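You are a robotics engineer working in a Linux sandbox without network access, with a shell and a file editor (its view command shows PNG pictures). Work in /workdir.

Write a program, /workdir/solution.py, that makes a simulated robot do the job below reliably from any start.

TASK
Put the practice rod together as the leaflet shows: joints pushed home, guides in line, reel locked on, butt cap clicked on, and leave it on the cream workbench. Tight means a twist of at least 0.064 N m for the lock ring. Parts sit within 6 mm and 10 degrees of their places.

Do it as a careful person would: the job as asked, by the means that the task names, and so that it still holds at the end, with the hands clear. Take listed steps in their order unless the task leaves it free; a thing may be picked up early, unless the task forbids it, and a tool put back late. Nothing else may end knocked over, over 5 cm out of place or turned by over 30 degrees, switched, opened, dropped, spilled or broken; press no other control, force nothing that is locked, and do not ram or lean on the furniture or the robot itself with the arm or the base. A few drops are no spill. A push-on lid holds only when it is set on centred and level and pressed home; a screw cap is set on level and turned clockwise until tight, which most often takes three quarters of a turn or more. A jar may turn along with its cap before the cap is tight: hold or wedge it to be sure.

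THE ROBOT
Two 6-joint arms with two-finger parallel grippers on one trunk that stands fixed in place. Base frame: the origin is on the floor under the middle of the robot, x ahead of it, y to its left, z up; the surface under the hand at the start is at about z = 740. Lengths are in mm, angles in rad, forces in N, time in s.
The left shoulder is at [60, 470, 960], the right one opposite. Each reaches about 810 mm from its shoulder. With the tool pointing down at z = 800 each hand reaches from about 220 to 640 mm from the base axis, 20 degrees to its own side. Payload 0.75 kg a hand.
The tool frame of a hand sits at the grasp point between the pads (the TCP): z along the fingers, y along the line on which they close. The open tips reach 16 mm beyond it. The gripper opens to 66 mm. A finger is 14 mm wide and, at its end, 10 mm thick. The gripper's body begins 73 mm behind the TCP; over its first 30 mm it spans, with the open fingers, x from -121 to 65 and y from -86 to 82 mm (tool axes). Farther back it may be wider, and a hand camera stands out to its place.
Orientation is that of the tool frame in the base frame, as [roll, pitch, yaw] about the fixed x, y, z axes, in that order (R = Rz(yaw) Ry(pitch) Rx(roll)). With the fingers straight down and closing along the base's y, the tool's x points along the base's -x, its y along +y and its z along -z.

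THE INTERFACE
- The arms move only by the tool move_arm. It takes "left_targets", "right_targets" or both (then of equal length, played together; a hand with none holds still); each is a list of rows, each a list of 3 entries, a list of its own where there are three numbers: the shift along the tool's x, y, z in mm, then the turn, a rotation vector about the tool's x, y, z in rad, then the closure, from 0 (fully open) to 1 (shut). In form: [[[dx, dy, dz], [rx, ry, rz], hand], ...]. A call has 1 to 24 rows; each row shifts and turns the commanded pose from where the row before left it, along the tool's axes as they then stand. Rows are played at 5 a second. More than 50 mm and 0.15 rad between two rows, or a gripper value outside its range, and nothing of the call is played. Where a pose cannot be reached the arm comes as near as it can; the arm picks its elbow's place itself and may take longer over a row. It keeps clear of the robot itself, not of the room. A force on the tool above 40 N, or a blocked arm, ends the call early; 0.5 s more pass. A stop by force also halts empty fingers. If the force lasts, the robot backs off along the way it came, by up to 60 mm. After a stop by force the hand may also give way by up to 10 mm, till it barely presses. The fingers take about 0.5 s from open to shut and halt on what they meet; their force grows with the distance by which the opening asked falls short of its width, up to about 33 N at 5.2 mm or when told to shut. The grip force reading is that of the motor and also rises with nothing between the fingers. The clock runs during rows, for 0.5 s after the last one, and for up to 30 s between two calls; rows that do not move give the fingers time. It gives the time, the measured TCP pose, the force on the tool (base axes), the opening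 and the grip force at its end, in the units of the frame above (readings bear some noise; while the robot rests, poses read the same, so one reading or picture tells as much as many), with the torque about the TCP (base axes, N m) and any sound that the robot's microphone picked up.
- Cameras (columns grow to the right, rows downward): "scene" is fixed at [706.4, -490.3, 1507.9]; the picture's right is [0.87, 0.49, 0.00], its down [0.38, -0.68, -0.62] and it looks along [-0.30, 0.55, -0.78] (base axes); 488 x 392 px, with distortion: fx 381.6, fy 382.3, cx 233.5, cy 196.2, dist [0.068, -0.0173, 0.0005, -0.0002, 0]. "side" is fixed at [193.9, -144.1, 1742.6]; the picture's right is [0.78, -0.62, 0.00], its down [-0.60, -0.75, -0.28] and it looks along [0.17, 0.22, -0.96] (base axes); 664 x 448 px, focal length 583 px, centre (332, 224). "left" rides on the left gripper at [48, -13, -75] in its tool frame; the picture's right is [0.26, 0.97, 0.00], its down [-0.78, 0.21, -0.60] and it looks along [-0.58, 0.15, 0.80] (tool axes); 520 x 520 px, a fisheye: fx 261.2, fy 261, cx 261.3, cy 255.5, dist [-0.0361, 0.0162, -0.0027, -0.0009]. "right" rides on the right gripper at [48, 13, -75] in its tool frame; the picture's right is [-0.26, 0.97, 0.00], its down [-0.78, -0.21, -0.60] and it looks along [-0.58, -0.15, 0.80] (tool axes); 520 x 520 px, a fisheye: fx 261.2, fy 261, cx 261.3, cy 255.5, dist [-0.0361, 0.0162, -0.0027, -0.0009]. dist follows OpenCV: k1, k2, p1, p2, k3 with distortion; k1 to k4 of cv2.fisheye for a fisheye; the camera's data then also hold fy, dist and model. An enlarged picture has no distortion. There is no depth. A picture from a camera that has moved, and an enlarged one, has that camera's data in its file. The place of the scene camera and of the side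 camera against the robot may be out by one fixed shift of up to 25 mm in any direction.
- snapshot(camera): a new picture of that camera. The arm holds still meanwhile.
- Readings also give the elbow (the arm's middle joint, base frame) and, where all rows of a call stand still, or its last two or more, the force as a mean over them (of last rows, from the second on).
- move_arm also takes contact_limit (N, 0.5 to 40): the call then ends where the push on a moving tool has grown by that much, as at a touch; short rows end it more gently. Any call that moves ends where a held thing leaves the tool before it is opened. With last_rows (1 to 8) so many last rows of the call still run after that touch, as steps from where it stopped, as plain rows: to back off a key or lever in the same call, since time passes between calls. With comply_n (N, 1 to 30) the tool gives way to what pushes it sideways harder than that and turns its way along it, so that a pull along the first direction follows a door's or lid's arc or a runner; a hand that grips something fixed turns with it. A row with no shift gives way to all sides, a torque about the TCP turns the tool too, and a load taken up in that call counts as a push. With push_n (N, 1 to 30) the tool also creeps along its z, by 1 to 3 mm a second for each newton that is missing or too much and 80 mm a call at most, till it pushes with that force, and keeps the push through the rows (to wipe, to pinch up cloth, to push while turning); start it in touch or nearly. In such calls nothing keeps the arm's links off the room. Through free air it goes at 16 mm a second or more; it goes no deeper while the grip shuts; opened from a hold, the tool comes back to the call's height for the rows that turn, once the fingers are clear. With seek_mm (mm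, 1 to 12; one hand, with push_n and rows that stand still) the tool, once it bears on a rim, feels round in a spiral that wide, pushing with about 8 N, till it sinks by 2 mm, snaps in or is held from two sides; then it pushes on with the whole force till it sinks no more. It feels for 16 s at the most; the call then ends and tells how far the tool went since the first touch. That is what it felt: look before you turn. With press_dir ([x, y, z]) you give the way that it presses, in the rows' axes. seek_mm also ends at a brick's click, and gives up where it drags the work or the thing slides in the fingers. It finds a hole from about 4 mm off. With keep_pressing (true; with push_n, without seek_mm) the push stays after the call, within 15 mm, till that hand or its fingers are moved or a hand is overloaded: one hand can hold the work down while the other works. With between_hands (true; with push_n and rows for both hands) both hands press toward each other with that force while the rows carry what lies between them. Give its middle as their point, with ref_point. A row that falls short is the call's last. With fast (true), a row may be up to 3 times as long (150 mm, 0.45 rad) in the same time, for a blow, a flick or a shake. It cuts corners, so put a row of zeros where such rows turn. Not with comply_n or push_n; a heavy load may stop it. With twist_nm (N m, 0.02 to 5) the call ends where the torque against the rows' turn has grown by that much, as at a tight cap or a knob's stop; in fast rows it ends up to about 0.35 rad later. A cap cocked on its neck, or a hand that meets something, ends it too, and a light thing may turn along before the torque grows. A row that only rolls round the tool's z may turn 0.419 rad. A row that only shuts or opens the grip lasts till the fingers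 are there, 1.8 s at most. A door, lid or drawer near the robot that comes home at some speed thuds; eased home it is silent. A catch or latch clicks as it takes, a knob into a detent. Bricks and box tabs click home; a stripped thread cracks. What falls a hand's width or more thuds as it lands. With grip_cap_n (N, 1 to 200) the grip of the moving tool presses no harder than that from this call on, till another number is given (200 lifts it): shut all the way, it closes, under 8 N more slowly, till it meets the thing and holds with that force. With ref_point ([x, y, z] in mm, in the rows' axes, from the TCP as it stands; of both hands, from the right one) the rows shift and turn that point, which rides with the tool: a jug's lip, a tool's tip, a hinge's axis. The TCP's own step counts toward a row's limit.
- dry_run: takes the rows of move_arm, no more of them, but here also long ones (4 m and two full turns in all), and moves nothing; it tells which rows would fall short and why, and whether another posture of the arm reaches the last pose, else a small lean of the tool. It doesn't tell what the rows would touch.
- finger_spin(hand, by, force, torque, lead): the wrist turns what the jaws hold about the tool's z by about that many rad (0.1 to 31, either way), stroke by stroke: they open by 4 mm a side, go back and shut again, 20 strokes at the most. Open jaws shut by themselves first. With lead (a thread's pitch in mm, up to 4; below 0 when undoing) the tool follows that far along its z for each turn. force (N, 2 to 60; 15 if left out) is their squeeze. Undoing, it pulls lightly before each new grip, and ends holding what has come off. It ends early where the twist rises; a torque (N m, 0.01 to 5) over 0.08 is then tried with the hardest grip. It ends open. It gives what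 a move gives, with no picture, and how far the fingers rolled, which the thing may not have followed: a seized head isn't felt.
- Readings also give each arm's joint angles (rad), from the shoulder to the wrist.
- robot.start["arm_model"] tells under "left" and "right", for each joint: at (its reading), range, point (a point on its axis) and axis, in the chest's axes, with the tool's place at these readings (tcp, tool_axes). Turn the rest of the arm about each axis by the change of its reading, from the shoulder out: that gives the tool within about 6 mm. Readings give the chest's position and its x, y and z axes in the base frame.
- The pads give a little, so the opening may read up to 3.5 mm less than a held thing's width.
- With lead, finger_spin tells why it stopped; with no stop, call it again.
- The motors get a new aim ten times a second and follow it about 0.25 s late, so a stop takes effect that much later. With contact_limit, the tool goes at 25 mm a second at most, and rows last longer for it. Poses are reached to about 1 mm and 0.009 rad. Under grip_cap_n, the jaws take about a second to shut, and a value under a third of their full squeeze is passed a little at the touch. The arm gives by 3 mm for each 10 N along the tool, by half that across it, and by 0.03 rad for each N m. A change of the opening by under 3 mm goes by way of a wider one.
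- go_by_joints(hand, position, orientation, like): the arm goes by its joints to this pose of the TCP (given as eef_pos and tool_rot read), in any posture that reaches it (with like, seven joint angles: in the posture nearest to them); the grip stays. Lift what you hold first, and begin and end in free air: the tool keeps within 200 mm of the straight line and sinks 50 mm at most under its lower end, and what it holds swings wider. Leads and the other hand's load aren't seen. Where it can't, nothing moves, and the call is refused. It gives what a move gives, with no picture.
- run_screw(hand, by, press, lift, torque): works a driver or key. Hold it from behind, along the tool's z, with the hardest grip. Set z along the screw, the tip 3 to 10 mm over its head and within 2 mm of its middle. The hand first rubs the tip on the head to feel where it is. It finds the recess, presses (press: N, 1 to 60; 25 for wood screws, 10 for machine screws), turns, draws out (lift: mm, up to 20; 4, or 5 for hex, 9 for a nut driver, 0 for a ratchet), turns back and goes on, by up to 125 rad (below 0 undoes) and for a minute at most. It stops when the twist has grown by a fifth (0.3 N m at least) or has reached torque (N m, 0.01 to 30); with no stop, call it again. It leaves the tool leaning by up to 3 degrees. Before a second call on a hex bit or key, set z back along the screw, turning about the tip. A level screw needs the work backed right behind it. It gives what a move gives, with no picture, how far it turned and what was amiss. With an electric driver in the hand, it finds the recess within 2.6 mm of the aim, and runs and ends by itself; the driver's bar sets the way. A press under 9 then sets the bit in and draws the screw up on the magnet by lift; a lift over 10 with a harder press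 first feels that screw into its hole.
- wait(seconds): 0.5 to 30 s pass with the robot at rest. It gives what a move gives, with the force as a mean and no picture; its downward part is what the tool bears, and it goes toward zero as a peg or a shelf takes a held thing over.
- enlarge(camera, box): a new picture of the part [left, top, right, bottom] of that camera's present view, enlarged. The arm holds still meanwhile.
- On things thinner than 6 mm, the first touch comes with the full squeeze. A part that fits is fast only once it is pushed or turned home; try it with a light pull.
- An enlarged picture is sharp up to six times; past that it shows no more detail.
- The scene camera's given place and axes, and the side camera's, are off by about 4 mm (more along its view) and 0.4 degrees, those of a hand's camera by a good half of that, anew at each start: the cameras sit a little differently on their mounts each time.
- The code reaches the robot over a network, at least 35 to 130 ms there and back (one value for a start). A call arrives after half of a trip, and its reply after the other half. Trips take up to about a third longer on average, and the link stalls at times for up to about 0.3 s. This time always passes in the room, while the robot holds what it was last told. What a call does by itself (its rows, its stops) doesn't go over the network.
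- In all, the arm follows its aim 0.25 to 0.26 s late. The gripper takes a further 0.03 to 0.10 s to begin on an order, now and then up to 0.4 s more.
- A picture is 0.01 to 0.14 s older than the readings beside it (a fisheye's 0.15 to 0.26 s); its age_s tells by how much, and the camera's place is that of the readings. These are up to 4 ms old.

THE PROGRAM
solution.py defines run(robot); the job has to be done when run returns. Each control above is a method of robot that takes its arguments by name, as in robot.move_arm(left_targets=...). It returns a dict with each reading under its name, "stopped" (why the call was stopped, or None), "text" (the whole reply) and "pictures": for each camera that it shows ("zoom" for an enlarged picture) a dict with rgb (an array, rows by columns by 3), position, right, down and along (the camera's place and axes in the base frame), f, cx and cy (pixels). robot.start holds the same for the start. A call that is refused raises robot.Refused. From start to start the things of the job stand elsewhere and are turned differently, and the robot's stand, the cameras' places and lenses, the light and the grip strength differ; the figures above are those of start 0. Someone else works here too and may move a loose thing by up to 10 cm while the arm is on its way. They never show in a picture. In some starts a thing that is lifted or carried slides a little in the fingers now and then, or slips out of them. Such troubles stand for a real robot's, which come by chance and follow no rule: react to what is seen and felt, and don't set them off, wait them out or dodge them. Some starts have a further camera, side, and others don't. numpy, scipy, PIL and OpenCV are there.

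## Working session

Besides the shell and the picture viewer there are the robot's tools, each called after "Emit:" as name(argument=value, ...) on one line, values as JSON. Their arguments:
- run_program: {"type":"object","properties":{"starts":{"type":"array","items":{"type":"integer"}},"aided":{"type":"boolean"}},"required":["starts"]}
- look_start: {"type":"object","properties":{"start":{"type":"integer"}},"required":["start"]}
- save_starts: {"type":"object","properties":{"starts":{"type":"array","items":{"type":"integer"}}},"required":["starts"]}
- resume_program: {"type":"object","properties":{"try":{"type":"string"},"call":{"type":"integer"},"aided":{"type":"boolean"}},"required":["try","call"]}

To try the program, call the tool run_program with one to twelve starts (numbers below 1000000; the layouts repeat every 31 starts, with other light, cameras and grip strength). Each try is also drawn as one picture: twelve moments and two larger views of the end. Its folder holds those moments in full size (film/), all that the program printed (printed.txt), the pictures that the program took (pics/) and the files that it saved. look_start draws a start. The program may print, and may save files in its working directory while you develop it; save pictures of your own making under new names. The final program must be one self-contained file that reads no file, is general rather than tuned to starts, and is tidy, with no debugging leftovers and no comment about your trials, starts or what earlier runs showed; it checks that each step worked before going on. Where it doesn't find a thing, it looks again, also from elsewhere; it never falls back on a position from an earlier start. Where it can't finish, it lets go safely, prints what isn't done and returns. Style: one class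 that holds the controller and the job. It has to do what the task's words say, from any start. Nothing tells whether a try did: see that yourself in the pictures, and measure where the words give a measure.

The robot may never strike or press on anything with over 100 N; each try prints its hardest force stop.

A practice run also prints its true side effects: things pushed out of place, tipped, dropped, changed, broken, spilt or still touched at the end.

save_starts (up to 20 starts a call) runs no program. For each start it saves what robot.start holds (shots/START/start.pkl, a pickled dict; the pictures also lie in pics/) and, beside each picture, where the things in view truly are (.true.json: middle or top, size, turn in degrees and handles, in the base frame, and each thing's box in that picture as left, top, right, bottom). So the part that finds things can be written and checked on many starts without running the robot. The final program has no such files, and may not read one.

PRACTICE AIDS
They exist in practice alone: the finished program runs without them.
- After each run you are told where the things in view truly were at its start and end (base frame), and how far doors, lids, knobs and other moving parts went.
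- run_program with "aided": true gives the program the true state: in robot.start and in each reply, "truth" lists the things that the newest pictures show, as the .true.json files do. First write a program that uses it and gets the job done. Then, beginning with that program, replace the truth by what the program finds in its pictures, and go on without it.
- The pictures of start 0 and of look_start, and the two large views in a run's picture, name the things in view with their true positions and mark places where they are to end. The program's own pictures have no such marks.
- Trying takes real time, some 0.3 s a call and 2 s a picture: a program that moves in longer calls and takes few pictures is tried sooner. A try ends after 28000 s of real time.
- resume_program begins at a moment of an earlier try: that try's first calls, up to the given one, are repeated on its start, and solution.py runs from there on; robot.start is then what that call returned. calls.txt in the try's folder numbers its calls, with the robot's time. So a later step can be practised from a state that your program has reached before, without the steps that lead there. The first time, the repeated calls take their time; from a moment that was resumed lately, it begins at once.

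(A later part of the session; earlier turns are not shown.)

```bash
cd /workdir; cat src/g_job.py
```

```text
    # ------------------------------------------------------------ holding

    def carried(self, hand):
        return self.tool(hand) @ self.held[hand].H

    def grip_frame(self, hand):
        """The axes about which a held part can slide and swing between the pads."""
        T = self.tool(hand)
        x = (self.carried(hand) if self.held[hand].name in ORDER else T)[:3, 0]
        return pose(axes_xz(x, T[:3, 2]), at(T, PAD))

    def play_in_grip(self, hand):
        """By how much a held part usually shifts and turns along the axes of the grip."""
        return np.array((1, 0.4, 1.5, 0.1, 2, 0.5) if self.held[hand].name in ORDER else (1, 0.4, 1, 0.7, 1.5, 0.7))

    def holds(self, hand, rolled=0.0):
        """Sees how a part lies in the fingers now, and tells whether it does. Empty fingers are noted as such.

        The part may have been rolled clockwise, as seen from the butt, by up to `rolled`.
        """
        part = self.held[hand]
        if self.width[hand] < 0.8:
            self.held[hand], self.search_near = None, self.tool(hand)[:2, 3]
            return False
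        part.H = centred(part.name, part.H)
        view, shape = self.look(hand), self.shape(part.name)
        found = fit(view, shape, self.carried(hand) @ pose(turn(0, -rolled / 2)), self.grip_frame(hand),
                    (2, 0.8, 2, 2 + rolled / 2 / DEG, 2, 0.7), self.screens(), widths=(1, 2.2, 4, 8), enough=0.75)
        H = inv(self.tool(hand)) @ found.T
        off = at(H, CORE.get(part.name, grip_place(H) * X)) - PAD
        log('hold', hand, part.name, found.merit, found.colour, int(found.count), 'at', at(inv(H), PAD), 'off', off, 'dir', H[:3, 0], 'g', grip_roll(H) / DEG, 'w', self.width[hand], view=view, shape=shape, T=found.T)
        if found.merit < MERIT[part.name] - 0.17 or abs(off[1]) > 8 or norm(off) > 18 or self.width[hand] < 0.6 * part.width - 1:
            return False
        part.H = H
        return True

    def check_hold(self, hand, rolled=0.0):
        name = self.held[hand].name
        if not self.holds(hand, rolled):
            raise Setback(f'the {name} part has slipped in the {hand} hand')

    def take(self, hand, name, T):
        """Shuts the fingers on a part that stands at T."""
        H = inv(self.tool(hand)) @ T
        log('   before closing', at(inv(H), PAD), 'g', grip_roll(H) / DEG)
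        self.grip(hand, 0, 4)
        if self.width[hand] < 0.8:
            raise Setback(f'the {hand} hand missed the {name} part')
        self.held[hand] = Bag(name=name, H=centred(name, H), width=self.width[hand])

    def withdraw(self):
        """Takes the working hand back by the way out that was noted; if it holds nothing, it opens first."""
        (hand, *shifts), self.way_out = self.way_out, None
        if not self.held[hand] and self.closure[hand] == 1:
            self.grip(hand, min(66, self.width[hand] + 26))
        for d in shifts:
            self.nudge(hand, d, step=6 if self.held[hand] else 12)

    def let_go(self, hand):
        """Leaves what a hand holds on the bench."""
        self.held[hand], self.way_out = None, (hand, 75 * Z)
        self.withdraw()

    def part_with(self, hand):
        """While both hands hold the rod, takes the strain out of the arms and lets one hand go."""
        self.held[hand], self.way_out = None, (hand, -55 * self.tool(hand)[:3, 2])
        self.relax(*HANDS)
        self.withdraw()

    def clutter(self, name):
        """Balls that cover what lies on the bench, but for one part."""
        return np.vstack([at4(T, BULK[other]) for other, T in self.place.items() if other != name])

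    def best_grip(self, hand, name, T, carrying=False):
        """The best way for a hand to pick a part up at T, with its cost; for carrying it far, a leaning one."""
        back, clutter, best = max(self.room.back, T[0, 3] + 50), self.clutter(name), Bag(cost=np.inf)
        for cost, grip in grips(name, name in self.strays, name == 'butt' and name in self.rod and hand == 'left'):
            G = grip(T)
            if all(posture(hand, shift(0, 0, up) @ G, 0.06) is not None for up in (0, 90)):
                B = at4(G, hand_balls(hand, OPENING[name]))
                cost += 5 * max(0, (B[:, 3] - leaflet_clearance(B, back)).max()) - 100 * carrying * norm(G[:2, 2])
                if name in self.strays or name in FITTINGS:
                    cost += 3 * max(0, -apart(B, clutter))
                best = Bag(cost=cost, grip=grip) if cost < best.cost else best
        return best

    def pick(self, hand, name):
        """Lifts a part off the bench."""
        T = self.place[name]
        best = self.best_grip(hand, name, T, name in FITTINGS and hand != PICKER[name])
        if best.cost == np.inf:
            del self.place[name]
            raise Setback(f'the {name} part is out of reach')
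        grip = best.grip
        core = CORE.get(name, grip_place(inv(grip(T)) @ T) * X)
        turns = np.array({'reel': (1, 12, 1), 'ring': (0.01, 1, 1), 'cap': (0.01, 1, 1)}.get(name, (4, 1.5, 1.5)))
        log('PICK', hand, name, T[:3, 3], 'cost', float(best.cost), 'z', grip(T)[:3, 2])
        self.closure[hand] = 0.0
        self.travel(hand, self.reach(hand, shift(0, 0, 72) @ grip(T), 1))
        T = self.see(hand, name, T, (5, 5, 5, *turns), T @ shift(core))
        self.closure[hand], self.way_out = 1 - OPENING[name] / 66, (hand, 65 * Z)
        self.move({hand: shift(0, 0, 34 if name == 'reel' else 22) @ grip(T)}, step=10)
        for attempt in range(3):
            T = self.place[name] = self.see(hand, name, T, (2, 2, 2, *turns / 2.5), T @ shift(core))
            off = (grip(T) - self.tool(hand))[:3, 3]
            log('   off', off)
            if abs(off[:2] @ self.tool(hand)[:2, 1]) < (1 if name == 'reel' else 3):
                break
            self.nudge(hand, 0.8 * off * [1, 1, 0], step=4)
        self.lower(hand, shift(0, 0, (grip(T) - self.planned(hand))[2, 3]) @ self.planned(hand) if name == 'reel' else grip(T))
        self.search_near = at(self.place.pop(name), core)[:2]
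        self.take(hand, name, T)
        self.way_out = None
        self.nudge(hand, 25 * Z, step=8, rest=0)
        self.nudge(hand, 65 * Z)
        if not self.holds(hand):
            if self.held[hand]:
                self.nudge(hand, -84 * Z, step=10)
                self.let_go(hand)
            raise Setback(f'the {name} part has slipped in the {hand} hand')

    def free_place(self, hand):
        """A pose on the bench for what a hand holds: clear of all else, and where it is easily picked up again."""
        part, room = self.held[hand], self.room
        load, clutter = at4(inv(part.H), self.load(hand)), self.clutter(part.name)
        length, middle = np.ptp(load[:, 0]), (load[:, 0].max() + load[:, 0].min()) / 2
        if part.name in ORDER:
            roll, height = grip_roll(part.H), 13 + 3 * ('reel' in self.fitted)
            roll += np.clip(np.copysign(np.pi / 2, roll) - roll, -0.5, 0.5)
            lie = pose(turn(1, -0.012 * (length > BUTT)) @ axes_xz(X, -Z) @ turn(0, -roll), (-middle, 0, height))
        else:
            lie = shift(0, 0, lying(part.name)[0]) @ lying(part.name)[1][0]
        sway, places = min(np.pi, (450 / max(length, 1)) ** 2), []
        low, high = (room.edge + 30, room.right + length / 2, -sway), (600, room.left - length / 2, sway)
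        for (x, y, yaw), end in product(self.dice.uniform(low, high, (2500, 3)), (-1, 1)):
            T = pose(turn(2, yaw + end * np.pi / 2), (x, y, BENCH)) @ lie
            G = T @ inv(part.H)
            if all(posture(hand, shift(0, 0, up) @ G, 0.08) is not None for up in (0, 95)):
                B, body = at4(T, load), at4(G, hand_balls(hand, OPENING[part.name]))
                inside = np.min([B[:, 0] - room.edge - 15, room.back - 30 - B[:, 0], room.left - B[:, 1], B[:, 1] - room.right] - B[:, 3])
                free = min(45, inside + 12, apart(B, clutter), 30 + apart(body, clutter), 30 + room_clearance(body[8:], room))
                places.append(Bag(T=T, cost=-3 * free + self.dice.random()))
        if not places:
            raise Setback(f'there is no place to put the {part.name} part')
        places = sorted(places, key=lambda place: place.cost)[:120]
        for place in places if self.next_part() else ():
            place.cost += min(200, self.best_grip(PICKER[part.name], part.name, place.T).cost)
        log('free place', *[(round(p.cost), p.T[:3, 3].round(), p.T[:2, 0]) for p in sorted(places, key=lambda place: place.cost)[:1]], len(places))
        return min(places, key=lambda place: place.cost).T

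    def put_down(self, hand):
        """Lays what a hand holds on a free place of the bench, and sees that it lies there."""
        part, T = self.held[hand], self.free_place(hand)
        above = shift(0, 0, 95) @ spin(0.04 * np.cross(Z, T[:3, 0]) * (part.name in self.rod), T[:3, 3]) @ T
        self.make_way(OTHER[hand], at4(T @ inv(part.H), self.load(hand)))
        if len(self.rod) > 3 and part.name in self.rod:
            self.park(OTHER[hand], STOW)
        self.travel(hand, self.reach(hand, above @ inv(part.H), 1))
        self.way_out = hand, 60 * Z
        for up in (36, 20):
            if not self.holds(hand) and not self.held[hand]:
                raise Setback(f'the {part.name} part has slipped out of the {hand} hand')
            self.move({hand: shift(0, 0, up) @ T @ inv(part.H)}, step=6, swing=0.02)
        self.lower(hand, shift(0, 0, 7) @ T @ inv(part.H), 17)
        state(self, 'down', [hand])
        self.holds(hand)
        T, self.search_near = self.tool(hand) @ part.H, self.tool(hand)[:2, 3]
        self.strays.add(part.name)
        self.let_go(hand)
        spread = (4, 4, 4, 10, 1.5, 1.5) if part.name in ORDER else (3, 3, 3, 1.5, 1.5, 1.5)
        self.place[part.name] = self.see(hand, part.name, T, spread, T @ shift(CORE.get(part.name, 100 * X)))
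        self.laid_down = not self.next_part()

    def hand_over(self, giver, wanted):
        """The other hand takes the upright rod, as near to a wanted grip as the giver's hand allows."""
        taker, part, name = OTHER[giver], self.held[giver], wanted.name
        onward = shift(PITCH * (ORDER.index(name) - ORDER.index(part.name)), 0, 0)
        taken = grip_place(part.H @ onward)
        s = taken + np.copysign(max(55, abs(wanted.s - taken)), wanted.s - taken)
        if abs(wanted.s - taken) < 40:
            if len(self.rod) < 3:
                return self.put_down(giver)
            s = taken - 60
        roll = aside(wanted.roll, grip_roll(part.H), 105 * DEG * (abs(s - taken) < 140))
        log('OVER', taker, name, float(s), roll / DEG)

        def grip_at(T, u):
            return grasp(T, s, T[:3, :3] @ turn(0, roll + wanted.play * u) @ Z, wanted.side, (10 + 5 * wanted.side) * DEG)

        def scene(u):
            G, H = grip_at(np.eye(4), u), inv(part.H @ onward)
            close = apart(*[at4(T, hand_balls(h, 20))[8:] for h, T in ((giver, H), (taker, G))])
            return {giver: [H, H @ shift(0, 0, -60), H], taker: [G @ shift(0, 0, -45), G]}, u * u + (max(0, 15 - close) / 3) ** 2

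        staged = self.stage(scene, (s + taken) / 2, -Z, [('right', LAYING)] * (taker == 'right' and not self.next_part()))
        self.travel(giver, staged[giver])
        self.check_hold(giver)
        self.closure[taker] = 1 - (50 if name == 'butt' else 40) / 66
        T, u = self.carried(giver) @ onward, staged['u']
        self.travel(taker, self.reach(taker, grip_at(T, u) @ shift(0, 0, -45), np.sign(staged[taker][4])), False)
        T = self.see(taker, name, T, (4, 4, 4, 3, 2, 2), T @ shift(s, 0, 0))
        self.way_out = taker, -45 * self.tool(taker)[:3, 2]
        self.move({taker: grip_at(T, u) @ shift(0, 0, -16)}, step=8)
        T = self.see(taker, name, T, (2, 2, 2, 2, 1, 1), T @ shift(s, 0, 0))
        self.move({taker: grip_at(T, u)}, step=5)
        self.take(taker, name, T)
        self.part_with(giver)
        self.check_hold(taker)

    # ------------------------------------------------------------ joining

    def relate(self, holder, points, doubt, eyes=HANDS, enough=0.77):
        """Sees two held parts together, and learns by what skew the worker's pose differs from its reading."""
        worker = OTHER[holder]
        skew = {holder: np.eye(4), worker: self.skew}
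        shape = {h: self.shape(self.held[h].name, 0, ['ring']) for h in HANDS}
        place = {h: skew[h] @ self.carried(h) for h in HANDS}
        frame = {h: skew[h] @ self.grip_frame(h) for h in HANDS}
        points = np.vstack([at(place[holder], points[0]), at(place[worker], points[1])])
        views = {h: self.look(h, at(inv(skew[h]), points)) for h in eyes}
        for h in eyes:
            views[h].T = skew[h] @ views[h].T
        around = [(skew[h] @ self.tool(h), fingers(self.width[h])) for h in HANDS]
        around += [(place[holder] @ SEATED, SHAPES['reel'])] * ('reel' in self.fitted)
        screens = {h: around + [(place[OTHER[h]], shape[OTHER[h]])] for h in HANDS}
        slide = {h: nudger(frame[h], np.multiply(self.play_in_grip(h), h in eyes)) for h in HANDS}
        T = {**place, **{h: fit(views[h], shape[h], place[h], frame[h], 0.7 * self.play_in_grip(h), screens[h], 1.2, (1, 3)).T
                         for h in eyes}}

        def sighting(eye, h):
            def poses(z):
                z = np.pad(z, ((0, 0), (0, 18 - z.shape[1])))
                M = slide[h](z[:, 6:12] if h == holder else z[:, 12:]) @ T[h]
                return M if h == eye else arm(z[:, :6]) @ M if h == worker else inv(arm(z[:, :6])) @ M

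            return views[eye], shape[h], poses, screens[h]

        own, other, tried = [sighting(h, h) for h in eyes], [sighting(h, OTHER[h]) for h in eyes], []
        for wider, tint in [(0, 0), *product((1, 3, 6), (1, 0))]:
            arm = nudger(shift(points.mean(0)), np.array([1, 1, 1, 0.4, 0.4, 0.4]) * doubt * max(1, wider))
            z, found = polish(own + other, np.r_[hunt(other, 1.2, tint) if wider else np.zeros(6), np.zeros(12)], 1.2)
            met = [f.edges * (f.count > 8) * min(1, f.count / (0.8 * first.count + 1))
                   for f, first in zip(found, tried[0].found if tried else found)]
            tried.append(Bag(merit=np.mean(met) - 0.004 * wider, least=min(met), found=found, skew=arm(z[None, :6])[0]))
            if wider and not tint and best_fit(tried).least > enough:
                break
        best = best_fit(tried)
        log('relate', np.array([f.edges for f in best.found]), [int(f.count) for f in best.found], np.array([t.merit for t in tried]))
        for i, h in enumerate(eyes): log(view=views[h], shape=shape[h], T=best.found[i].T, more=[(shape[OTHER[h]], best.found[i + len(eyes)].T)])
        if best.least < 0.4 or best.merit < 0.62:
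            raise Setback('the two parts are not seen together')
        self.skew = best.skew @ self.skew
        for h, f in zip(eyes, best.found):
            self.held[h].H = inv(skew[h] @ self.tool(h)) @ f.T
            views[h].T = best.skew @ views[h].T if h == worker else views[h].T
        return views

    def relation(self, holder):
        """The pose of the worker's part in the frame of the holder's."""
        return inv(self.carried(holder)) @ self.skew @ self.carried(OTHER[holder])

    def sight_joint(self, holder, doubt=1):
        """Sees how spigot and ferrule stand to each other, with the roll taken from the dots."""
        worker = OTHER[holder]
        views = self.relate(holder, ([168 * X], [34 * X]), doubt)
        for h, s, T, slide in ((holder, 173.4, self.carried(holder), 2), (worker, 29.8, self.skew @ self.carried(worker), 6)):
            part = self.held[h]
            dots = (find_dot(views[eye], part.name, T, s, slide) for eye in (holder, worker))
            dot = next((dot for dot in dots if dot is not None), None)
            if dot is not None:
                part.H, part.dotted = part.H @ pose(turn(0, dot[1])), True
                if abs(dot[1]) > 20 * DEG:
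                    raise Setback(f'the {part.name} part has rolled in the {h} hand')
                if h == worker and T[:3, 0] @ (T[:3, 3] - at(self.carried(holder), 190 * X)) < 0:
                    self.skew = shift(dot[0] * T[:3, 0]) @ self.skew
        M = self.relation(holder)
        log('   joint', M[:3, 3] - LENGTH * X, rotvec(M[:3, :3]) / DEG)
        return M

    def aimed(self, holder, goal, share=1.0):
        """The worker's pose that takes its part, by a share of the way, to `goal` in the frame of the holder's part."""
        A, M = inv(self.skew) @ self.carried(holder), self.relation(holder)
        return A @ between(M, goal, share) @ inv(M) @ inv(A) @ self.planned(OTHER[holder])

    def onward(self, holder, d):
        """The worker's planned pose, shifted by d in the axes of the holder's part."""
        return shift((inv(self.skew) @ self.carried(holder))[:3, :3] @ d) @ self.planned(OTHER[holder])

    def line_up(self, holder, goal, run_up, sight, doubt, tip=0):
        """Brings the worker's part to `goal`, till `sight()` finds it there within `doubt` (mm and degrees).

        Friction makes a joint's place depend on its way there, so each joint always comes from the side
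        from which it comes on the stroke that follows: from `run_up`.
        """
        worker, sides = OTHER[holder], None
        for attempt in range(10):
            G = self.aimed(holder, goal, 0.75 if attempt else 1)
            q = self.reach(worker, G)
            back = self.reach(worker, self.onward(holder, run_up) @ inv(self.planned(worker)) @ G) - q
            sides = np.sign(back) if sides is None else sides
            self.move({worker: q + sides * np.maximum(abs(back), 0.012)}, step=8, rest=0)
            self.move({worker: q}, step=5)
            error = gap(goal @ shift(tip, 0, 0), sight() @ shift(tip, 0, 0)) * [1, 1, 1, 1 / DEG, 1 / DEG, 1 / DEG]
            if norm(error / doubt) < 1 + 0.08 * attempt:
                return
        raise Setback(f'the {self.held[worker].name} part does not come into line')

    def approach(self, holder, staged, waiting, near, *way_out):
        """Takes the holder to its stage, and the worker by way of a waiting pose till its part is at `near`.

        The poses and the shifts of the way out are in the frame of the holder's part.
        """
        worker = OTHER[holder]
        self.travel(holder, staged[holder])
        self.check_hold(holder)
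        self.travel(worker, self.reach(worker, self.carried(holder) @ waiting, np.sign(staged[worker][4])), False)
        if self.held[worker]:
            self.check_hold(worker)
        self.skew, self.way_out = np.eye(4), (worker, *[self.carried(holder)[:3, :3] @ d for d in way_out])
        self.move({worker: self.carried(holder) @ near @ inv(self.held[worker].H if self.held[worker] else GRIP)}, step=8)

    def join(self, holder):
        """Pushes the spigot of the worker's part home in the ferrule of the holder's, dots in line."""
        worker = OTHER[holder]
        a, b = self.held[holder], self.held[worker]
        poses = {holder: [inv(a.H), inv(a.H) @ shift(0, 0, -70), shift(6, 0, 0) @ inv(a.H)],
                 worker: [shift(LENGTH + 45, 0, 0) @ inv(b.H), shift(PITCH - 12, 0, 0) @ inv(b.H)]}
        self.approach(holder, self.stage(lambda u: (poses, u * u), LENGTH, -Z), poses[worker][0], shift(LENGTH + 11, 0, 0), 45 * X)
        a.dotted = b.dotted = False
        self.sight_joint(holder, 4)

        def in_line(s):
            return pose(turn(0, -0.6 * self.twist), s * X)

        for attempt in range(4):
            self.line_up(holder, in_line(LENGTH + 4.5), 13 * X, lambda: self.sight_joint(holder), (4, 1.3, 1.3, 4, 3, 3))
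            if b.name == 'butt' and not b.dotted:
                sides = [unit(at(inv(self.carried(worker)), self.eye(h)[:3, 3])[1:]) for h in HANDS]
                b.H = b.H @ pose(turn(0, np.arctan2(*np.sum(sides, 0) * [1, -1])))
                raise Setback('the dot of the butt part is turned away from both cameras')
            if not (a.dotted and b.dotted):
                raise Setback(f'the dots of the {a.name} and {b.name} parts are not both seen')
            before = self.plan[worker]
            self.move({worker: self.onward(holder, (LENGTH - 7 - self.relation(holder)[0, 3]) * X)}, step=3)
            M = self.sight_joint(holder)
            if norm(M[1:3, 3]) < 1.5 and M[0, 3] < LENGTH - 2.5:
                break
            log('MISSED')
            self.move({worker: before}, step=5)
            self.sight_joint(holder, 1.5)
        else:
            raise Setback(f'the {b.name} spigot does not find its ferrule')
        clicks = self.clicks
        for depth in (14, 15.5, 17, 17.5):
            self.move({worker: self.aimed(holder, in_line(LENGTH - depth), 0.9)}, step=3)
            if abs(gap(self.sight_joint(holder), in_line(0))[3]) < 2.2 * DEG:
                break
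        for extra in (8, 12, 16, 20):
            home = self.onward(holder, (PITCH - extra - self.relation(holder)[0, 3]) * X)
            self.move({worker: home, holder: shift(0.4 * extra * self.carried(holder)[:3, 0]) @ self.planned(holder)}, step=4)
            state(self, 'pushed')
            self.relax(holder, worker)
            M = self.sight_joint(holder, 1.5)
            roll = rotvec(M[:3, :3])[0]
            if max(abs(roll), abs(self.twist + roll)) > 7 * DEG:
                raise Setback(f'the dots of the {a.name} and {b.name} parts are out of line')
            if M[0, 3] < PITCH + (1 if self.clicks > clicks else -0.15):
                self.rod.append(b.name)
                self.twist += roll
                return self.part_with(holder)
        raise Setback(f'the {b.name} spigot does not go home')
```

```bash
cd /workdir; cat src/h_fit.py src/i_plan.py
```

```text
    # ------------------------------------------------------ reel, ring, cap

    def sight_reel(self, doubt=1):
        self.relate('left', ([150 * X, 250 * X + 80 * Z], [-TOE * X, TOE * X]), doubt, enough=0.55)
        M = self.relation('left')
        log('   reel', gap(SEATED, M) * S6, 'toe', at(M, -TOE * X) - at(SEATED, -TOE * X))
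        return M

    def fit_reel(self):
        """Lays the reel's foot on the seat of the upright rod, and slides its toe under the hood till it clicks."""
        butt, reel = self.held['left'], self.held['right']
        poses = {'left': [inv(butt.H)],
                 'right': [shift(20, 0, 35) @ SEATED @ inv(reel.H), shift(-15, 0, -5) @ SEATED @ inv(reel.H),
                           SEATED @ inv(reel.H) @ shift(0, 0, -70)]}
        self.approach('left', self.stage(lambda u: (poses, u * u), 190, -Z), poses['right'][0], shift(16, 0, 12) @ SEATED,
                      14 * X + 2 * Z, 6 * X + 25 * Z)
        self.sight_reel(4)
        for sideways in (1.9, 2.5, 1.2, 1.9, 0, 3.2):
            self.line_up('left', shift(9, sideways, 1) @ SEATED, 13 * X + 3 * Z, self.sight_reel, (4, 0.8, 1.5, 2.5, 1.5, 3), -TOE)
            before, clicks = self.plan['right'], self.clicks
            self.move({'right': self.onward('left', (SEATED[0, 3] - self.relation('left')[0, 3]) * X - 3 * Z)}, step=3)
            for push in range(8):
                if self.clicks > clicks:
                    break
                short, aslant, _ = at(inv(SEATED) @ self.sight_reel(1.3), -TOE * X) + TOE * X
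                if push > 1 and (short > 5 or short > 3 and aslant < sideways - 2):
                    break
                self.move({'right': self.onward('left', [-5, np.clip(sideways - 0.4 - aslant, -1, 1.5), -(push < 1)])}, step=3)
            if self.clicks > clicks or short < 0.5:
                self.fitted['reel'] = SEATED
                return self.part_with('right')
            log('REEL BLOCKED')
            self.move({'right': before}, step=5)
            self.sight_reel(1.5)
        raise Setback('the reel does not click under the hood')

    def sight_end(self, doubt=1):
        self.relate('left', ([200 * X, BUTT * X, *(LOCKED * X + AROUND)], AROUND), doubt, ['right'])
        M = self.relation('left')
        log('   end', M[:3, 3], 'dir', M[1:3, 0] / DEG)
        return M

    def coaxial(self, s):
        """The right hand's ring or cap on the rod's axis, its mouth at s, rolled as it is."""
        return pose(axes_xz(X, self.relation('left')[:3, 2]), s * X)

    def face_end(self, name):
        """Brings the right hand, with the ring or the cap or empty, in front of the butt's end."""
        butt, H = self.held['left'], self.held['right'].H if self.held['right'] else GRIP

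        def scene(u):
            stops = ((336, H), (245, H), (240, GRIP if name == 'ring' else H))
            return {'left': [inv(butt.H)], 'right': [pose(turn(0, 2 * u), s * X) @ inv(M) for s, M in stops]}, 0

        staged = self.stage(scene, 230, unit([0, -1, -0.3]))
        self.approach('left', staged, scene(staged['u'])[0]['right'][0], pose(turn(0, 2 * staged['u']), 333 * X), 60 * X)

    def thread_on(self, name):
        """Leads the ring or the cap over the end of the butt."""
        self.face_end(name)
        self.sight_end(4)
        for attempt in range(4):
            self.line_up('left', self.coaxial(BUTT + 6), 13 * X, self.sight_end, (4, 1.2, 1.2, 90, 2.5, 2.5))
            before = self.plan['right']
            self.move({'right': self.onward('left', (BUTT - 10 - self.relation('left')[0, 3]) * X)}, step=3)
            M = self.sight_end()
            if M[0, 3] < BUTT - 2.5 and norm(M[1:3, 3]) < 3:
                return
            log('END MISSED')
            self.move({'right': before}, step=5)
            self.sight_end(1.5)
        raise Setback(f'the {name} does not go over the end of the butt')

    def roll(self, hand, by, step, **options):
        """Rolls a hand about its own axis. Tells whether that was stopped."""
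        count = int(np.ceil(abs(by) / step))
        row = [[0, 0, 0], [0, 0, by / count], self.closure[hand]]
        self.note(self.robot.move_arm(**{hand + '_targets': [row] * count}, **options))
        self.aim[hand], self.plan[hand] = (q + by * np.eye(6)[5] for q in (self.aim[hand], self.plan[hand]))
        log('   roll', by, self.joints[hand][5], bool(self.reply['stopped']), 'Mz %.3f' % (self.reply[hand + '_moment'] @ self.tool(hand)[:3, 2]))
        if self.reply['stopped']:
            self.aim[hand][5], self.plan[hand][5] = self.joints[hand][5], self.angles(hand)[5]
        return bool(self.reply['stopped'])

    def sight_ring(self, doubt=1):
        """Sees how far the ring has run down the thread, and where the rod stands from the right hand."""
        T, ring, seat = inv(self.skew) @ self.carried('left'), self.fitted['ring'], SHAPES['butt'][:1]
        frame, screens = T @ ring, self.screens() + [(T @ SEATED, SHAPES['reel'])]
        view, shape = self.look('right', at(frame, np.vstack([AROUND, 35 * X, -45 * X]))), seat + placed(SHAPES['ring'], ring)
        seen = fit(view, shape, T, frame, np.array([2.5, 2.5, 2.5, 0.01, 1.5, 1.5]) * doubt, screens, 1.2, (1, 2, 4), 0.85)
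        if seen.merit < 0.62:
            log('   ring?', seen.merit, view=view, shape=shape, T=seen.T)
            raise Setback('the ring is not seen on the rod')
        moved, slid = nudger(seen.T @ ring, (1, 1, 1, 0.01, 0.5, 0.5)), nudger(np.eye(4), (1.5, 0, 0, 0, 0, 0))
        z, found = polish([(view, seat, lambda z: moved(z[:, :6]) @ seen.T, screens + [(seen.T @ ring, SHAPES['ring'])]),
                           (view, SHAPES['ring'], lambda z: moved(z[:, :6]) @ seen.T @ ring @ slid(z[:, [6] * 6]),
                            screens + [(seen.T, seat)])], np.zeros(7), 1.2)
        self.skew = self.carried('left') @ inv(found[0].T)
        self.fitted['ring'] = shift(np.clip(ring[0, 3] + z[6], LOCKED - 0.5, THREAD + 1), 0, 0)
        log('   ring', ring[0, 3], ring[0, 3] + 1.5 * z[6], seen.merit, found[0].edges, found[1].edges, view=view, shape=seat, T=found[0].T, more=[(SHAPES['ring'], found[1].T)])
        return found[1].T

    def face_ring(self, distance=0, doubt=1):
        """Brings the right wrist in line with the ring on the rod."""
        for attempt in range(5):
            ring, tool = self.sight_ring(1 if attempt else doubt), self.tool('right')
            goal = pose(axes_xz(ring[:3, 0], -tool[:3, 0]), at(ring, distance * X)) @ inv(GRIP)
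            off = gap(tool, goal)
            log('   off', off * S6)
            if norm(off[:3]) > 2 or norm(off[3:]) > 4 * DEG:
                self.move({'right': between(tool, goal, 0.85) @ inv(tool) @ self.planned('right')}, step=5, swing=0.05)
            if norm(off[:3]) < 4 and norm(off[3:]) < 6 * DEG:
                return
        raise Setback('the right hand does not come in line with the ring')

    def regrip_ring(self):
        """Rolls the open fingers back, and takes the ring anew."""
        self.face_ring()
        self.roll('right', -2.5 - self.plan['right'][5], 0.4)
        self.face_ring()
        self.grip('right', 0, 4)

    def turn_ring(self, by):
        """Turns the ring on. Gives the twist that the wrist feels then, and by how much the rod has turned along.

        A long turn stops where the twist grows; a short one doesn't, since such a stop turns the ring back a little.
        """
        before, roll = self.joints['right'][5], grip_roll(self.held['left'].H)
        stopped = self.roll('right', by, 0.25, twist_nm=0.1) if by > NOTCH else self.roll('right', by, 0.08)
        twist = self.reply['right_moment'] @ -self.tool('right')[:3, 2]
        self.check_hold('left', NOTCH)
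        along = wrap(grip_roll(self.held['left'].H) - roll)
        self.fitted['ring'] = shift(self.fitted['ring'][0, 3] - LEAD * (self.joints['right'][5] - before - along), 0, 0)
        return Bag(stopped=stopped, twist=twist, along=along)

    def release_ring(self):
        self.grip('right', 44, 4)
        if abs(self.aim['right'] - self.joints['right'])[5] > 0.04:
            self.aim['right'][5], self.plan['right'][5] = self.joints['right'][5], self.angles('right')[5]

    def fit_ring(self):
        """Sets the ring on the thread of the reel seat, and tightens it."""
        self.thread_on('ring')
        for s in (258, THREAD - 2, THREAD - 5):
            self.move({'right': self.aimed('left', self.coaxial(s), 0.9)}, step=4)
            seen = self.sight_end()[0, 3]
            if seen < THREAD + 1.2:
                break
        if seen > THREAD + 4:
            raise Setback('the ring does not reach the thread')
        self.move({'right': self.aimed('left', shift(-3, 0, 0) @ self.relation('left') @ pose(turn(0, -0.5)))}, step=4)
        self.held['right'], self.fitted['ring'] = None, shift(THREAD, 0, 0)
        self.release_ring()
        self.tighten_ring()

    def return_to_ring(self):
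        self.closure['right'] = 1 - OPENING['ring'] / 66
        self.face_end('ring')
        self.face_ring(38, 2)
        self.tighten_ring()

    def tighten_ring(self):
        """Screws the ring over the heel of the reel's foot, at last by notches, till it is tight.

        Then the wrist feels the twist, and the rod turns along in the other hand or the fingers slide on the ring.
        """
        wary = stiff = 0
        for stroke in range(12):
            self.regrip_ring()
            while self.plan['right'][5] < 2.6:
                left = (self.fitted['ring'][0, 3] - LOCKED) / LEAD
                felt = self.turn_ring(NOTCH if wary > 0 else max(NOTCH, min(left - 2.5, 2.8 - self.plan['right'][5])))
                wary, stiff = 5 if felt.stopped else wary - 1, (stiff + 1) * (felt.twist > 0.1)
                if left < 5 and felt.twist > TIGHT and (felt.along > 0.36 * NOTCH or stiff > 10):
                    self.fitted['ring'], self.locked = shift(LOCKED, 0, 0), True
                    break
                if felt.along > 0.7 * NOTCH:
                    self.release_ring()
                    raise Setback('the rod turns along with the lock ring before that is tight')
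            self.release_ring()
            if self.locked:
                return self.withdraw()
        raise Setback('the lock ring does not get tight')

    def fit_cap(self):
        """Presses the cap on till it clicks."""
        self.thread_on('cap')
        clicks = self.clicks
        for push in range(9):
            counter = shift(2 * self.carried('left')[:3, 0]) @ self.planned('left')
            self.move({'right': self.onward('left', -4 * X), 'left': counter}, step=3)
            if self.clicks > clicks:
                self.fitted['cap'] = shift(CAPPED, 0, 0)
                return self.part_with('right')
            if norm(self.sight_end(1.5)[1:3, 3]) > 3.5:
                break
        raise Setback('the cap does not click on')

    # ------------------------------------------------------------ the job

    def missing(self):
        return [name for name in (*ORDER, *FITTINGS) if name not in self.rod and name not in self.fitted]

    def next_part(self):
        return 'ring' if 'ring' in self.fitted and not self.locked else next(iter(self.missing()), None)

    def holder(self):
        return next((h for h in HANDS if self.held[h] and self.held[h].name in self.rod), None)

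    def has(self, wanted):
        """Whether the rod is held about as wanted."""
        part = self.held[wanted.hand]
        return bool(part and part.name == wanted.name and part.H[0, 0] * wanted.side > 0
                    and abs(grip_place(part.H) - wanted.s) < (18 if part.name == 'butt' else 11)
                    and at(part.H, grip_place(part.H) * X)[2] < PAD[2] + 7
                    and abs(wrap(grip_roll(part.H) - wanted.roll)) < 20 * DEG + 1.5 * wanted.play)

    def step(self):
        """Does the next thing that the job needs, from however things stand."""
        if not self.calibrated:
            return self.calibrate()
        name, last, holder = self.next_part(), self.rod[-1], self.holder()
        wanted, spare = HOLDS[last][::1 if name else -1]
        ready, passed = self.has(wanted) and not self.start_afresh, wanted if holder == spare.hand else spare
        for hand, part in self.held.items():
            if part and hand != holder:
                if not ready or part.name != name or name in ORDER and grip_place(part.H) > 95:
                    return self.put_down(hand)
                return self.join(holder) if name in ORDER else getattr(self, 'fit_' + name)()
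        lost = [part for part in [last] * (not holder) + self.missing() if part not in self.place]
        if lost:
            return self.find(lost)
        for part in self.missing():
            if self.best_grip(PICKER[part], part, self.place[part]).cost > 190:
                if holder != OTHER[PICKER[part]]:
                    return self.pick(OTHER[PICKER[part]], part)
                if part == name:
                    return self.hand_over(holder, passed)
        if not holder:
            costs = {h: self.best_grip(h, last, self.place[last]).cost + 200 * (h != PICKER[last]) for h in HANDS}
            return self.pick(min(costs, key=costs.get), last)
        if not ready:
            self.start_afresh = False
            return self.hand_over(holder, passed)
        if not name:
            return self.put_down(holder)
        return self.return_to_ring() if name in self.fitted else self.pick(OTHER[holder], name)

    def regroup(self):
        """After a setback: parts the hands, and sees what they still hold. What cannot be made out is put down."""
        if self.way_out:
            self.withdraw()
        for hand in HANDS:
            if self.held[hand] and not self.holds(hand) and self.held[hand]:
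                self.park(hand)
                if not self.holds(hand) and self.held[hand]:
                    self.put_down(hand)

    def clear_hands(self):
        """Puts down whatever is still held, and parks the arms."""
        for hand in sorted(HANDS, key=lambda h: h == self.holder()):
            if self.held[hand]:
                self.put_down(hand)
        for hand in HANDS:
            self.park(hand, STOW)

    def attempt(self, action):
        """Does something after getting over the last setback, if there was one. Tells whether it went well."""
        try:
            if self.setback:
                self.regroup()
            self.setback = None
            action()
        except (Setback, self.robot.Refused, ValueError, cv2.error) as trouble:
            self.setback, self.failures = str(trouble), self.failures + 1
            self.start_afresh = self.failures % 4 == 0
            log('SETBACK', self.failures, trouble, trace(trouble))
        return not self.setback

    def build(self):
        for _ in range(150):
            if self.laid_down or self.failures > 14:
                break
            before = self.calibrated, self.next_part()
            self.attempt(self.step)
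            if before != (self.calibrated, self.next_part()):
                self.failures, self.start_afresh = 0, False
                log('DONE', before[1], self.robot.n)
        reason = self.setback
        cleared = any(self.attempt(self.clear_hands) for _ in range(4))
        undone = [f'the {name} part is not fitted' for name in self.missing()] + [what for what, done in (
            ('the lock ring is not tight', self.locked), ('the rod is not laid on the bench', self.laid_down),
            ('the hands are not clear', cleared)) if not done]
        print(f'Not done: {"; ".join(undone)}. Last trouble: {reason}.' if undone else 'The rod is put together and lies on the bench.')


def run(robot):
    RodBuilder(robot).build()
```

```bash
cd /workdir; cat src/f_see.py
```

```text
    # ------------------------------------------------------------- seeing

    def eye(self, hand):
        return self.tool(hand) @ self.mount[hand]

    def look(self, hand, points=None):
        """A picture from a hand's camera: the whole of it, or the part about some points."""
        if points is not None:
            uv = project(make_view(self.lens[hand], self.eye(hand)), np.array(points))
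            half = max(44, np.ptp(uv, axis=0).max() / 2 + 12)
            if half < 130:
                u, v = np.clip((uv.min(0) + uv.max(0)) / 2, half, 520 - half)
                box = [float(x) for x in (u - half, v - half, u + half, v + half)]
                return make_view(self.robot.enlarge(camera=hand, box=box)['pictures']['zoom'], self.eye(hand))
        return make_view(self.robot.snapshot(camera=hand)['pictures'][hand], self.eye(hand))

    def screens(self):
        return [(self.tool(h), fingers(self.width[h])) for h in HANDS]

    def shape(self, name, neighbours=1, fittings=FITTINGS):
        """A part together with its neighbours in the rod, and with what is fitted to it."""
        if name not in self.rod:
            return SHAPES[name]
        k = self.rod.index(name)
        parts = {other: shift(PITCH * (i - k), 0, 0) for i, other in enumerate(self.rod) if abs(i - k) <= neighbours}
        parts.update({other: T for other, T in self.fitted.items() if other in fittings and name == 'butt'})
        return [solid for other, T in parts.items() for solid in placed(SHAPES[other], T)]

    def see(self, hand, name, T, spread, frame):
        """Looks at a part that is expected at T, and gives its pose."""
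        view, shape = self.look(hand), self.shape(name)
        found = fit(view, shape, T, frame, spread, self.screens(), widths=(1, 2.2, 4), enough=max(0.78, MERIT[name] + 0.05))
        log('see', hand, name, found.merit, found.colour, int(found.count), gap(frame, found.T @ inv(T) @ frame) * S6, view=view, shape=shape, T=found.T)
        if found.merit < MERIT[name] or name in self.place and not rightly_coloured(view, name, found.T, self.screens()):
            if self.place.pop(name, None) is not None:
                self.search_near = frame[:2, 3]
            raise Setback(f'the {name} part is not where it was')
        return found.T

    def lookouts(self):
        """Postures in which a free hand sees the bench, patch by patch, from where the search begins."""
        patches = [np.r_[self.dice.normal((x, y), 15), BENCH] for x in (330, 470, 610) for y in range(-500, 501, 200)]
        for P in sorted(patches, key=lambda P: norm(P[:2] - self.search_near)):
            for hand, lean in product(HANDS if P[1] > 0 else HANDS[::-1], (0, 15, 30, 45)):
                R = level(pose(axes_xz(P - SHOULDER[hand], Z)), 0)[:3, :3] @ turn(1, -lean * DEG) @ DOWN
                q = posture(hand, pose(R, P - 280 * R[:, 2]), 0.08)
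                if not self.held[hand] and q is not None and self.clearance(hand, [q])[0, 1] > 10:
                    yield hand, q
                    break

    def spot(self, hand, view, name):
        """Looks closely at the likely places of a thing in a view. Gives its pose, or None."""
        spread = {'rest': (6, 6, 12, 3, 3, 3), 'reel': (4, 4, 4, 2, 2, 10), 'ring': (3, 3, 2, 1, 1, 0.01),
                  'cap': (3, 3, 2, 1, 1, 0.01)}.get(name, (5, 4, 8, 12, 2, 2))
        outline = np.vstack([P for _, P in pattern(name)]) @ np.eye(2, 3)
        for score, seed in scan(view, name):
            if score < {'rest': 0.4, 'ring': 0.75, 'cap': 0.75}.get(name, 0.55):
                break
            zoom = self.look(hand, at(seed, outline))
            found = best_fit(fit(zoom, self.shape(name), seed @ T, seed, spread, self.screens(), 4 if name == 'rest' else 1.5)
                             for T in lying(name)[1])
            log('spot', hand, name, float(score), found.T[:3, 3], name, found.merit, found.colour, view=zoom, shape=self.shape(name), T=found.T)
            if found.merit > MERIT[name] + 0.06 and rightly_coloured(zoom, name, found.T, self.screens()):
                return found.T

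    def find(self, names):
        """Searches the bench till all these things are found. Gives the hand that looked last."""
        for hand, q in self.lookouts():
            self.closure[hand] = 0.0
            self.travel(hand, q)
            view = self.look(hand)
            log('lookout', hand, self.tool(hand)[:3, 3], view=view)
            for name in [name for name in names if name not in self.place]:
                T = self.spot(hand, view, name)
                if T is not None:
                    self.place[name] = T
                    if name in SECTIONS:
                        self.strays.add(name)
                    if name == 'butt' and 'cradle' not in self.place:
                        self.place['cradle'], self.room.back = level(T, RESTING), at(T, BUTT / 2 * X)[0] + 40
            if all(name in self.place for name in names):
                return hand
        raise Setback('not found on the bench: ' + ', '.join(name for name in names if name not in self.place))

    # -------------------------------------------------------- calibrating

    def find_mount(self, hand):
        """Learns how the camera sits on the hand from where it sees the fingers."""
        view = self.look(hand)
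        view.T = MOUNT[hand]
        found = fit(view, finger_outline(self.width[hand]), np.eye(4), shift(view.T[:3, 3]), (2.8, 2.2, 3.2, 0.2, 0.2, 0.2))
        log('mount', hand, found.merit, (inv(found.T) @ MOUNT[hand])[:3, 3])
        if found.merit < 0.7:
            raise Setback(f'the {hand} camera does not show its fingers clearly')
        self.mount[hand] = inv(found.T) @ MOUNT[hand]

    def sight_poses(self, hand, target, count=6):
        """Postures that show a target and together tell the most about the joints' zero errors."""
        dice, choices, screen = self.dice, [], fingers(40)
        while len(choices) < 80:
            R = turn(1, dice.uniform(-1.5, 0.4)) @ turn(0, dice.uniform(-0.5, 0.5)) @ DOWN @ turn(2, dice.uniform(-2, 2))
            T = pose(R, dice.uniform((260, -170, 900), (480, 170, 1040)) + Y * max(0, SIDE[hand]) * 160)
            view, q = make_view({**self.lens[hand], 'rgb': 0}, T @ self.mount[hand]), posture(hand, T, 0.15)
            if (q is not None and abs(q[3]) < 2.2 and unit(view.T[:3, 3] - target)[2] > 0.45
                    and norm(project(view, target) - view.c) < 160 and self.clearance(hand, [q]).min() > 25
                    and not any(hides(f, self.mount[hand][:3, 3], at(inv(T), [target]))[0] for f in screen)):
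                choices.append(q)
        known, chosen = np.eye(6) * 1e-2, []
        gains = [np.column_stack([gap(forward(hand, q), forward(hand, q + d)) * [1, 1, 1, 200, 200, 200]
                                  for d in np.eye(6) * 1e-3]) for q in choices]
        for _ in range(count):
            i = max(range(len(choices)), key=lambda i: np.linalg.slogdet(known + gains[i].T @ gains[i])[1])
            known += gains[i].T @ gains[i]
            gains.pop(i)
            chosen.append(choices.pop(i))
        return sorted(chosen, key=lambda q: q[5])

    def reconcile(self, seen, T):
        """Takes the joints' zero errors, and the rest's pose near T, that best explain how it was seen."""
        def rest(x):
            return level(shift(*x[12:14], 0) @ T @ pose(turn(2, x[14])), RESTING)

        def misfit(x):
            errors = [gap(forward(h, q + x[6 * HANDS.index(h):][:6]), rest(x) @ inv(M)) / [1.5, 1.5, 1.5, 0.007, 0.007, 0.007]
                      for h, q, M in seen]
            return np.concatenate(errors + [x[:12] / np.tile([0.015, 0.015, 0.015, 0.04, 0.04, 0.04], 2)])

        best = least_squares(misfit, np.r_[self.offset['left'], self.offset['right'], 0, 0, 0], loss='soft_l1', f_scale=2, x_scale='jac')
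        for h, offset in zip(HANDS, best.x[:12].reshape(2, 6)):
            self.plan[h], self.offset[h] = self.plan[h] + offset - self.offset[h], offset
        return rest(best.x), np.median(norm(best.fun[:-12].reshape(-1, 6)))

    def calibrate(self):
        """Learns the arms' errors by looking at the section rest from many postures, and where the bench begins."""
        for hand in HANDS:
            self.park(hand)
            self.find_mount(hand)
        self.place.clear()
        hand = self.find(['rest'])
        T = self.place['rest']
        seen, views = [(hand, self.joints[hand], inv(self.tool(hand)) @ T)], []
        corners = [(x, y, 0) for x in (-115, 115) for y in (-90, 90)]
        for hand in (hand, OTHER[hand]):
            T, _ = self.reconcile(seen, T)
            for q in self.sight_poses(hand, T[:3, 3]):
                self.travel(hand, q)
                view = self.look(hand, at(T, corners))
                found = fit(view, SHAPES['rest'], T, view.T, (6, 6, 6, 2, 2, 2), self.screens(), 4, (1, 2, 3))
                found = fit(view, SHAPES['rest'], found.T, found.T, (4, 4, 4, 3, 3, 3), self.screens(), 4)
                log('cal', hand, found.merit, found.colour, gap(T, found.T) * S6, view=view, shape=SHAPES['rest'], T=found.T)
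                if found.merit > 0.62:
                    seen.append((hand, self.joints[hand], inv(self.tool(hand)) @ found.T))
                    T, _ = self.reconcile(seen, T)
            self.park(hand)
            views.append(self.look(hand))
        T, misfit = self.reconcile(seen, T)
        log('offsets', *[self.offset[h] / DEG for h in HANDS], T[:2, 3], np.arctan2(T[1, 0], T[0, 0]) / DEG, 'misfit', misfit, 'edge', front_edge(views))
        if misfit > 4 or min(sum(h == hand for h, *_ in seen) for hand in HANDS) < 4:
            raise Setback('the views of the section rest do not agree')
        self.place = {'rest': T, **{name: T @ slot for name, slot in SLOTS.items()}}
        self.room.edge, self.search_near, self.calibrated = front_edge(views), np.array([500, -130]), True
```

```bash
cd /workdir; ls runs | tail -12; for r in runs/047_*; do echo == $r; grep -E "SETBACK|DONE|MISSED|BLOCKED|NO WAY" $r/log.txt | cut -c1-150 | awk '{k=$2 $3; if (k==p && ($2=="REEL"||$2=="MISSED")) {n++} else {if(n) print "   (x" n+1 ")"; n=0; print}; p=k}' | grep -v DONE; tail -1 $r/log.txt | cut -c1-30; done
```

```text
044_start82
045_start102
045_start76
046_start78
047_start105
047_start110
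047_start112
047_start113
047_start117
047_start89
047_start94
047_start99
== runs/047_start105
 423.4  MISSED
 828.1  SETBACK 1 the butt part has rolled in the right hand sight_joint < join < step < attempt
 910.6  NO WAY [ 18.56 107.75  28.33 153.8 ]
 910.6  SETBACK 1 there is no free way for the left hand travel < hand_over < step < attempt
1513.3     residual right [ 1.
== runs/047_start110
 804.4  SETBACK 1 the butt part has rolled in the right hand sight_joint < join < step < attempt
 854.4  MISSED
   (x4)
 953.6  SETBACK 2 the butt spigot does not find its ferrule join < step < attempt
 985.3  MISSED
   (x4)
1075.8  SETBACK 3 the butt spigot does not find its ferrule join < step < attempt
1695.0     residual right [ 6.
== runs/047_start112
 689.1  SETBACK 1 the right hand cannot reach [ 410.   50. 1070.] reach < line_up < join < step < attempt
 897.5  REEL BLOCKED
1001.6  END MISSED
1339.2     residual right [ 4.
== runs/047_start113
 142.4  SETBACK 1 the reel part is not where it was see < pick < step < attempt
 587.4  MISSED
 815.2  SETBACK 1 the dot of the butt part is turned away from both cameras join < step < attempt
 903.9  SETBACK 1 the butt part has slipped in the right hand check_hold < hand_over < step < attempt
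 987.1  NO WAY [711.8   15.39 269.5   26.61]
 987.1  SETBACK 2 there is no free way for the right hand travel < put_down < regroup < attempt
1081.5  NO WAY [711.22  15.39 273.63  25.13]
1081.5  SETBACK 3 there is no free way for the right hand travel < put_down < regroup < attempt
1156.9  NO WAY [711.22  15.39 277.08  12.37]
1156.9  SETBACK 4 there is no free way for the right hand travel < put_down < regroup < attempt
1247.7  NO WAY [711.22  15.39 273.37   4.73]
1247.7  SETBACK 5 there is no free way for the right hand travel < put_down < regroup < attempt
1335.2  NO WAY [711.22  15.39 270.03  17.27]
1335.2  SETBACK 6 there is no free way for the right hand travel < put_down < regroup < attempt
1422.5  NO WAY [711.22  15.39 274.45  24.69]
1422.5  SETBACK 7 there is no free way for the right hand travel < put_down < regroup < attempt
1508.3  NO WAY [711.22  15.39 268.57  26.88]
1508.3  SETBACK 8 there is no free way for the right hand travel < put_down < regroup < attempt
1578.5  NO WAY [711.22  15.39 271.23  18.84]
1578.5  SETBACK 9 there is no free way for the right hand travel < put_down < regroup < attempt
1654.1  NO WAY [711.22  15.39 267.83  26.3 ]
1654.1  SETBACK 10 there is no free way for the right hand travel < put_down < regroup < attempt
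1737.2  NO WAY [711.22  15.39 270.67  22.41]
1737.2  SETBACK 11 there is no free way for the right hand travel < put_down < regroup < attempt
1826.0  NO WAY [711.22  15.39 267.28  21.18]
1826.0  SETBACK 12 there is no free way for the right hand travel < put_down < regroup < attempt
1894.9  NO WAY [711.22  15.39 267.15   7.81]
1894.9  SETBACK 13 there is no free way for the right hand travel < put_down < regroup < attempt
1973.3  NO WAY [711.22  15.39 267.32   4.73]
1973.3  SETBACK 14 there is no free way for the right hand travel < put_down < regroup < attempt
2047.5  NO WAY [711.22  15.39 272.29  24.01]
2047.5  SETBACK 15 there is no free way for the right hand travel < put_down < regroup < attempt
2108.5  NO WAY [711.22  15.39 270.21   8.86]
2108.5  SETBACK 16 there is no free way for the right hand travel < put_down < regroup < attempt
2169.2  NO WAY [711.22  15.39 277.64  11.51]
2169.2  SETBACK 17 there is no free way for the right hand travel < put_down < regroup < attempt
2229.9  NO WAY [711.22  15.39 276.22  19.1 ]
2229.9  SETBACK 18 there is no free way for the right hand travel < put_down < regroup < attempt
2291.7  NO WAY [711.22  15.39 270.1   15.71]
2291.7  SETBACK 19 there is no free way for the right hand travel < put_down < regroup < attempt
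2291.7  SETBACK 19 there is no
== runs/047_start117
 689.0  SETBACK 1 the reel part is not where it was see < pick < step < attempt
1190.5  END MISSED
1346.2     residual right [ 6.
== runs/047_start89
 558.1  MISSED
 726.6  SETBACK 1 the dot of the butt part is turned away from both cameras join < step < attempt
 760.6  SETBACK 2 the dot of the butt part is turned away from both cameras join < step < attempt
 790.3  SETBACK 3 the butt part has rolled in the right hand sight_joint < join < step < attempt
 848.6  MISSED
 989.0  SETBACK 1 the reel part has slipped in the right hand check_hold < approach < fit_reel < step < attempt
1007.8  SETBACK 2 the reel part has slipped in the right hand check_hold < approach < fit_reel < step < attempt
1041.8  SETBACK 3 the reel part has slipped in the right hand check_hold < approach < fit_reel < step < attempt
1570.6     residual right [ 6.
== runs/047_start94
1279.3     residual right [-1.
== runs/047_start99
 381.3  MISSED
   (x2)
 770.5  SETBACK 1 the butt part has slipped in the right hand check_hold < hand_over < step < attempt
1060.6  REEL BLOCKED
   (x6)
1534.1  SETBACK 2 the reel does not click under the hood fit_reel < step < attempt
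1679.9  REEL BLOCKED
   (x6)
2134.1  SETBACK 3 the reel does not click under the hood fit_reel < step < attempt
2268.0  REEL BLOCKED
   (x6)
2797.1  SETBACK 4 the reel does not click under the hood fit_reel < step < attempt
3376.0     residual right [ 2.
```

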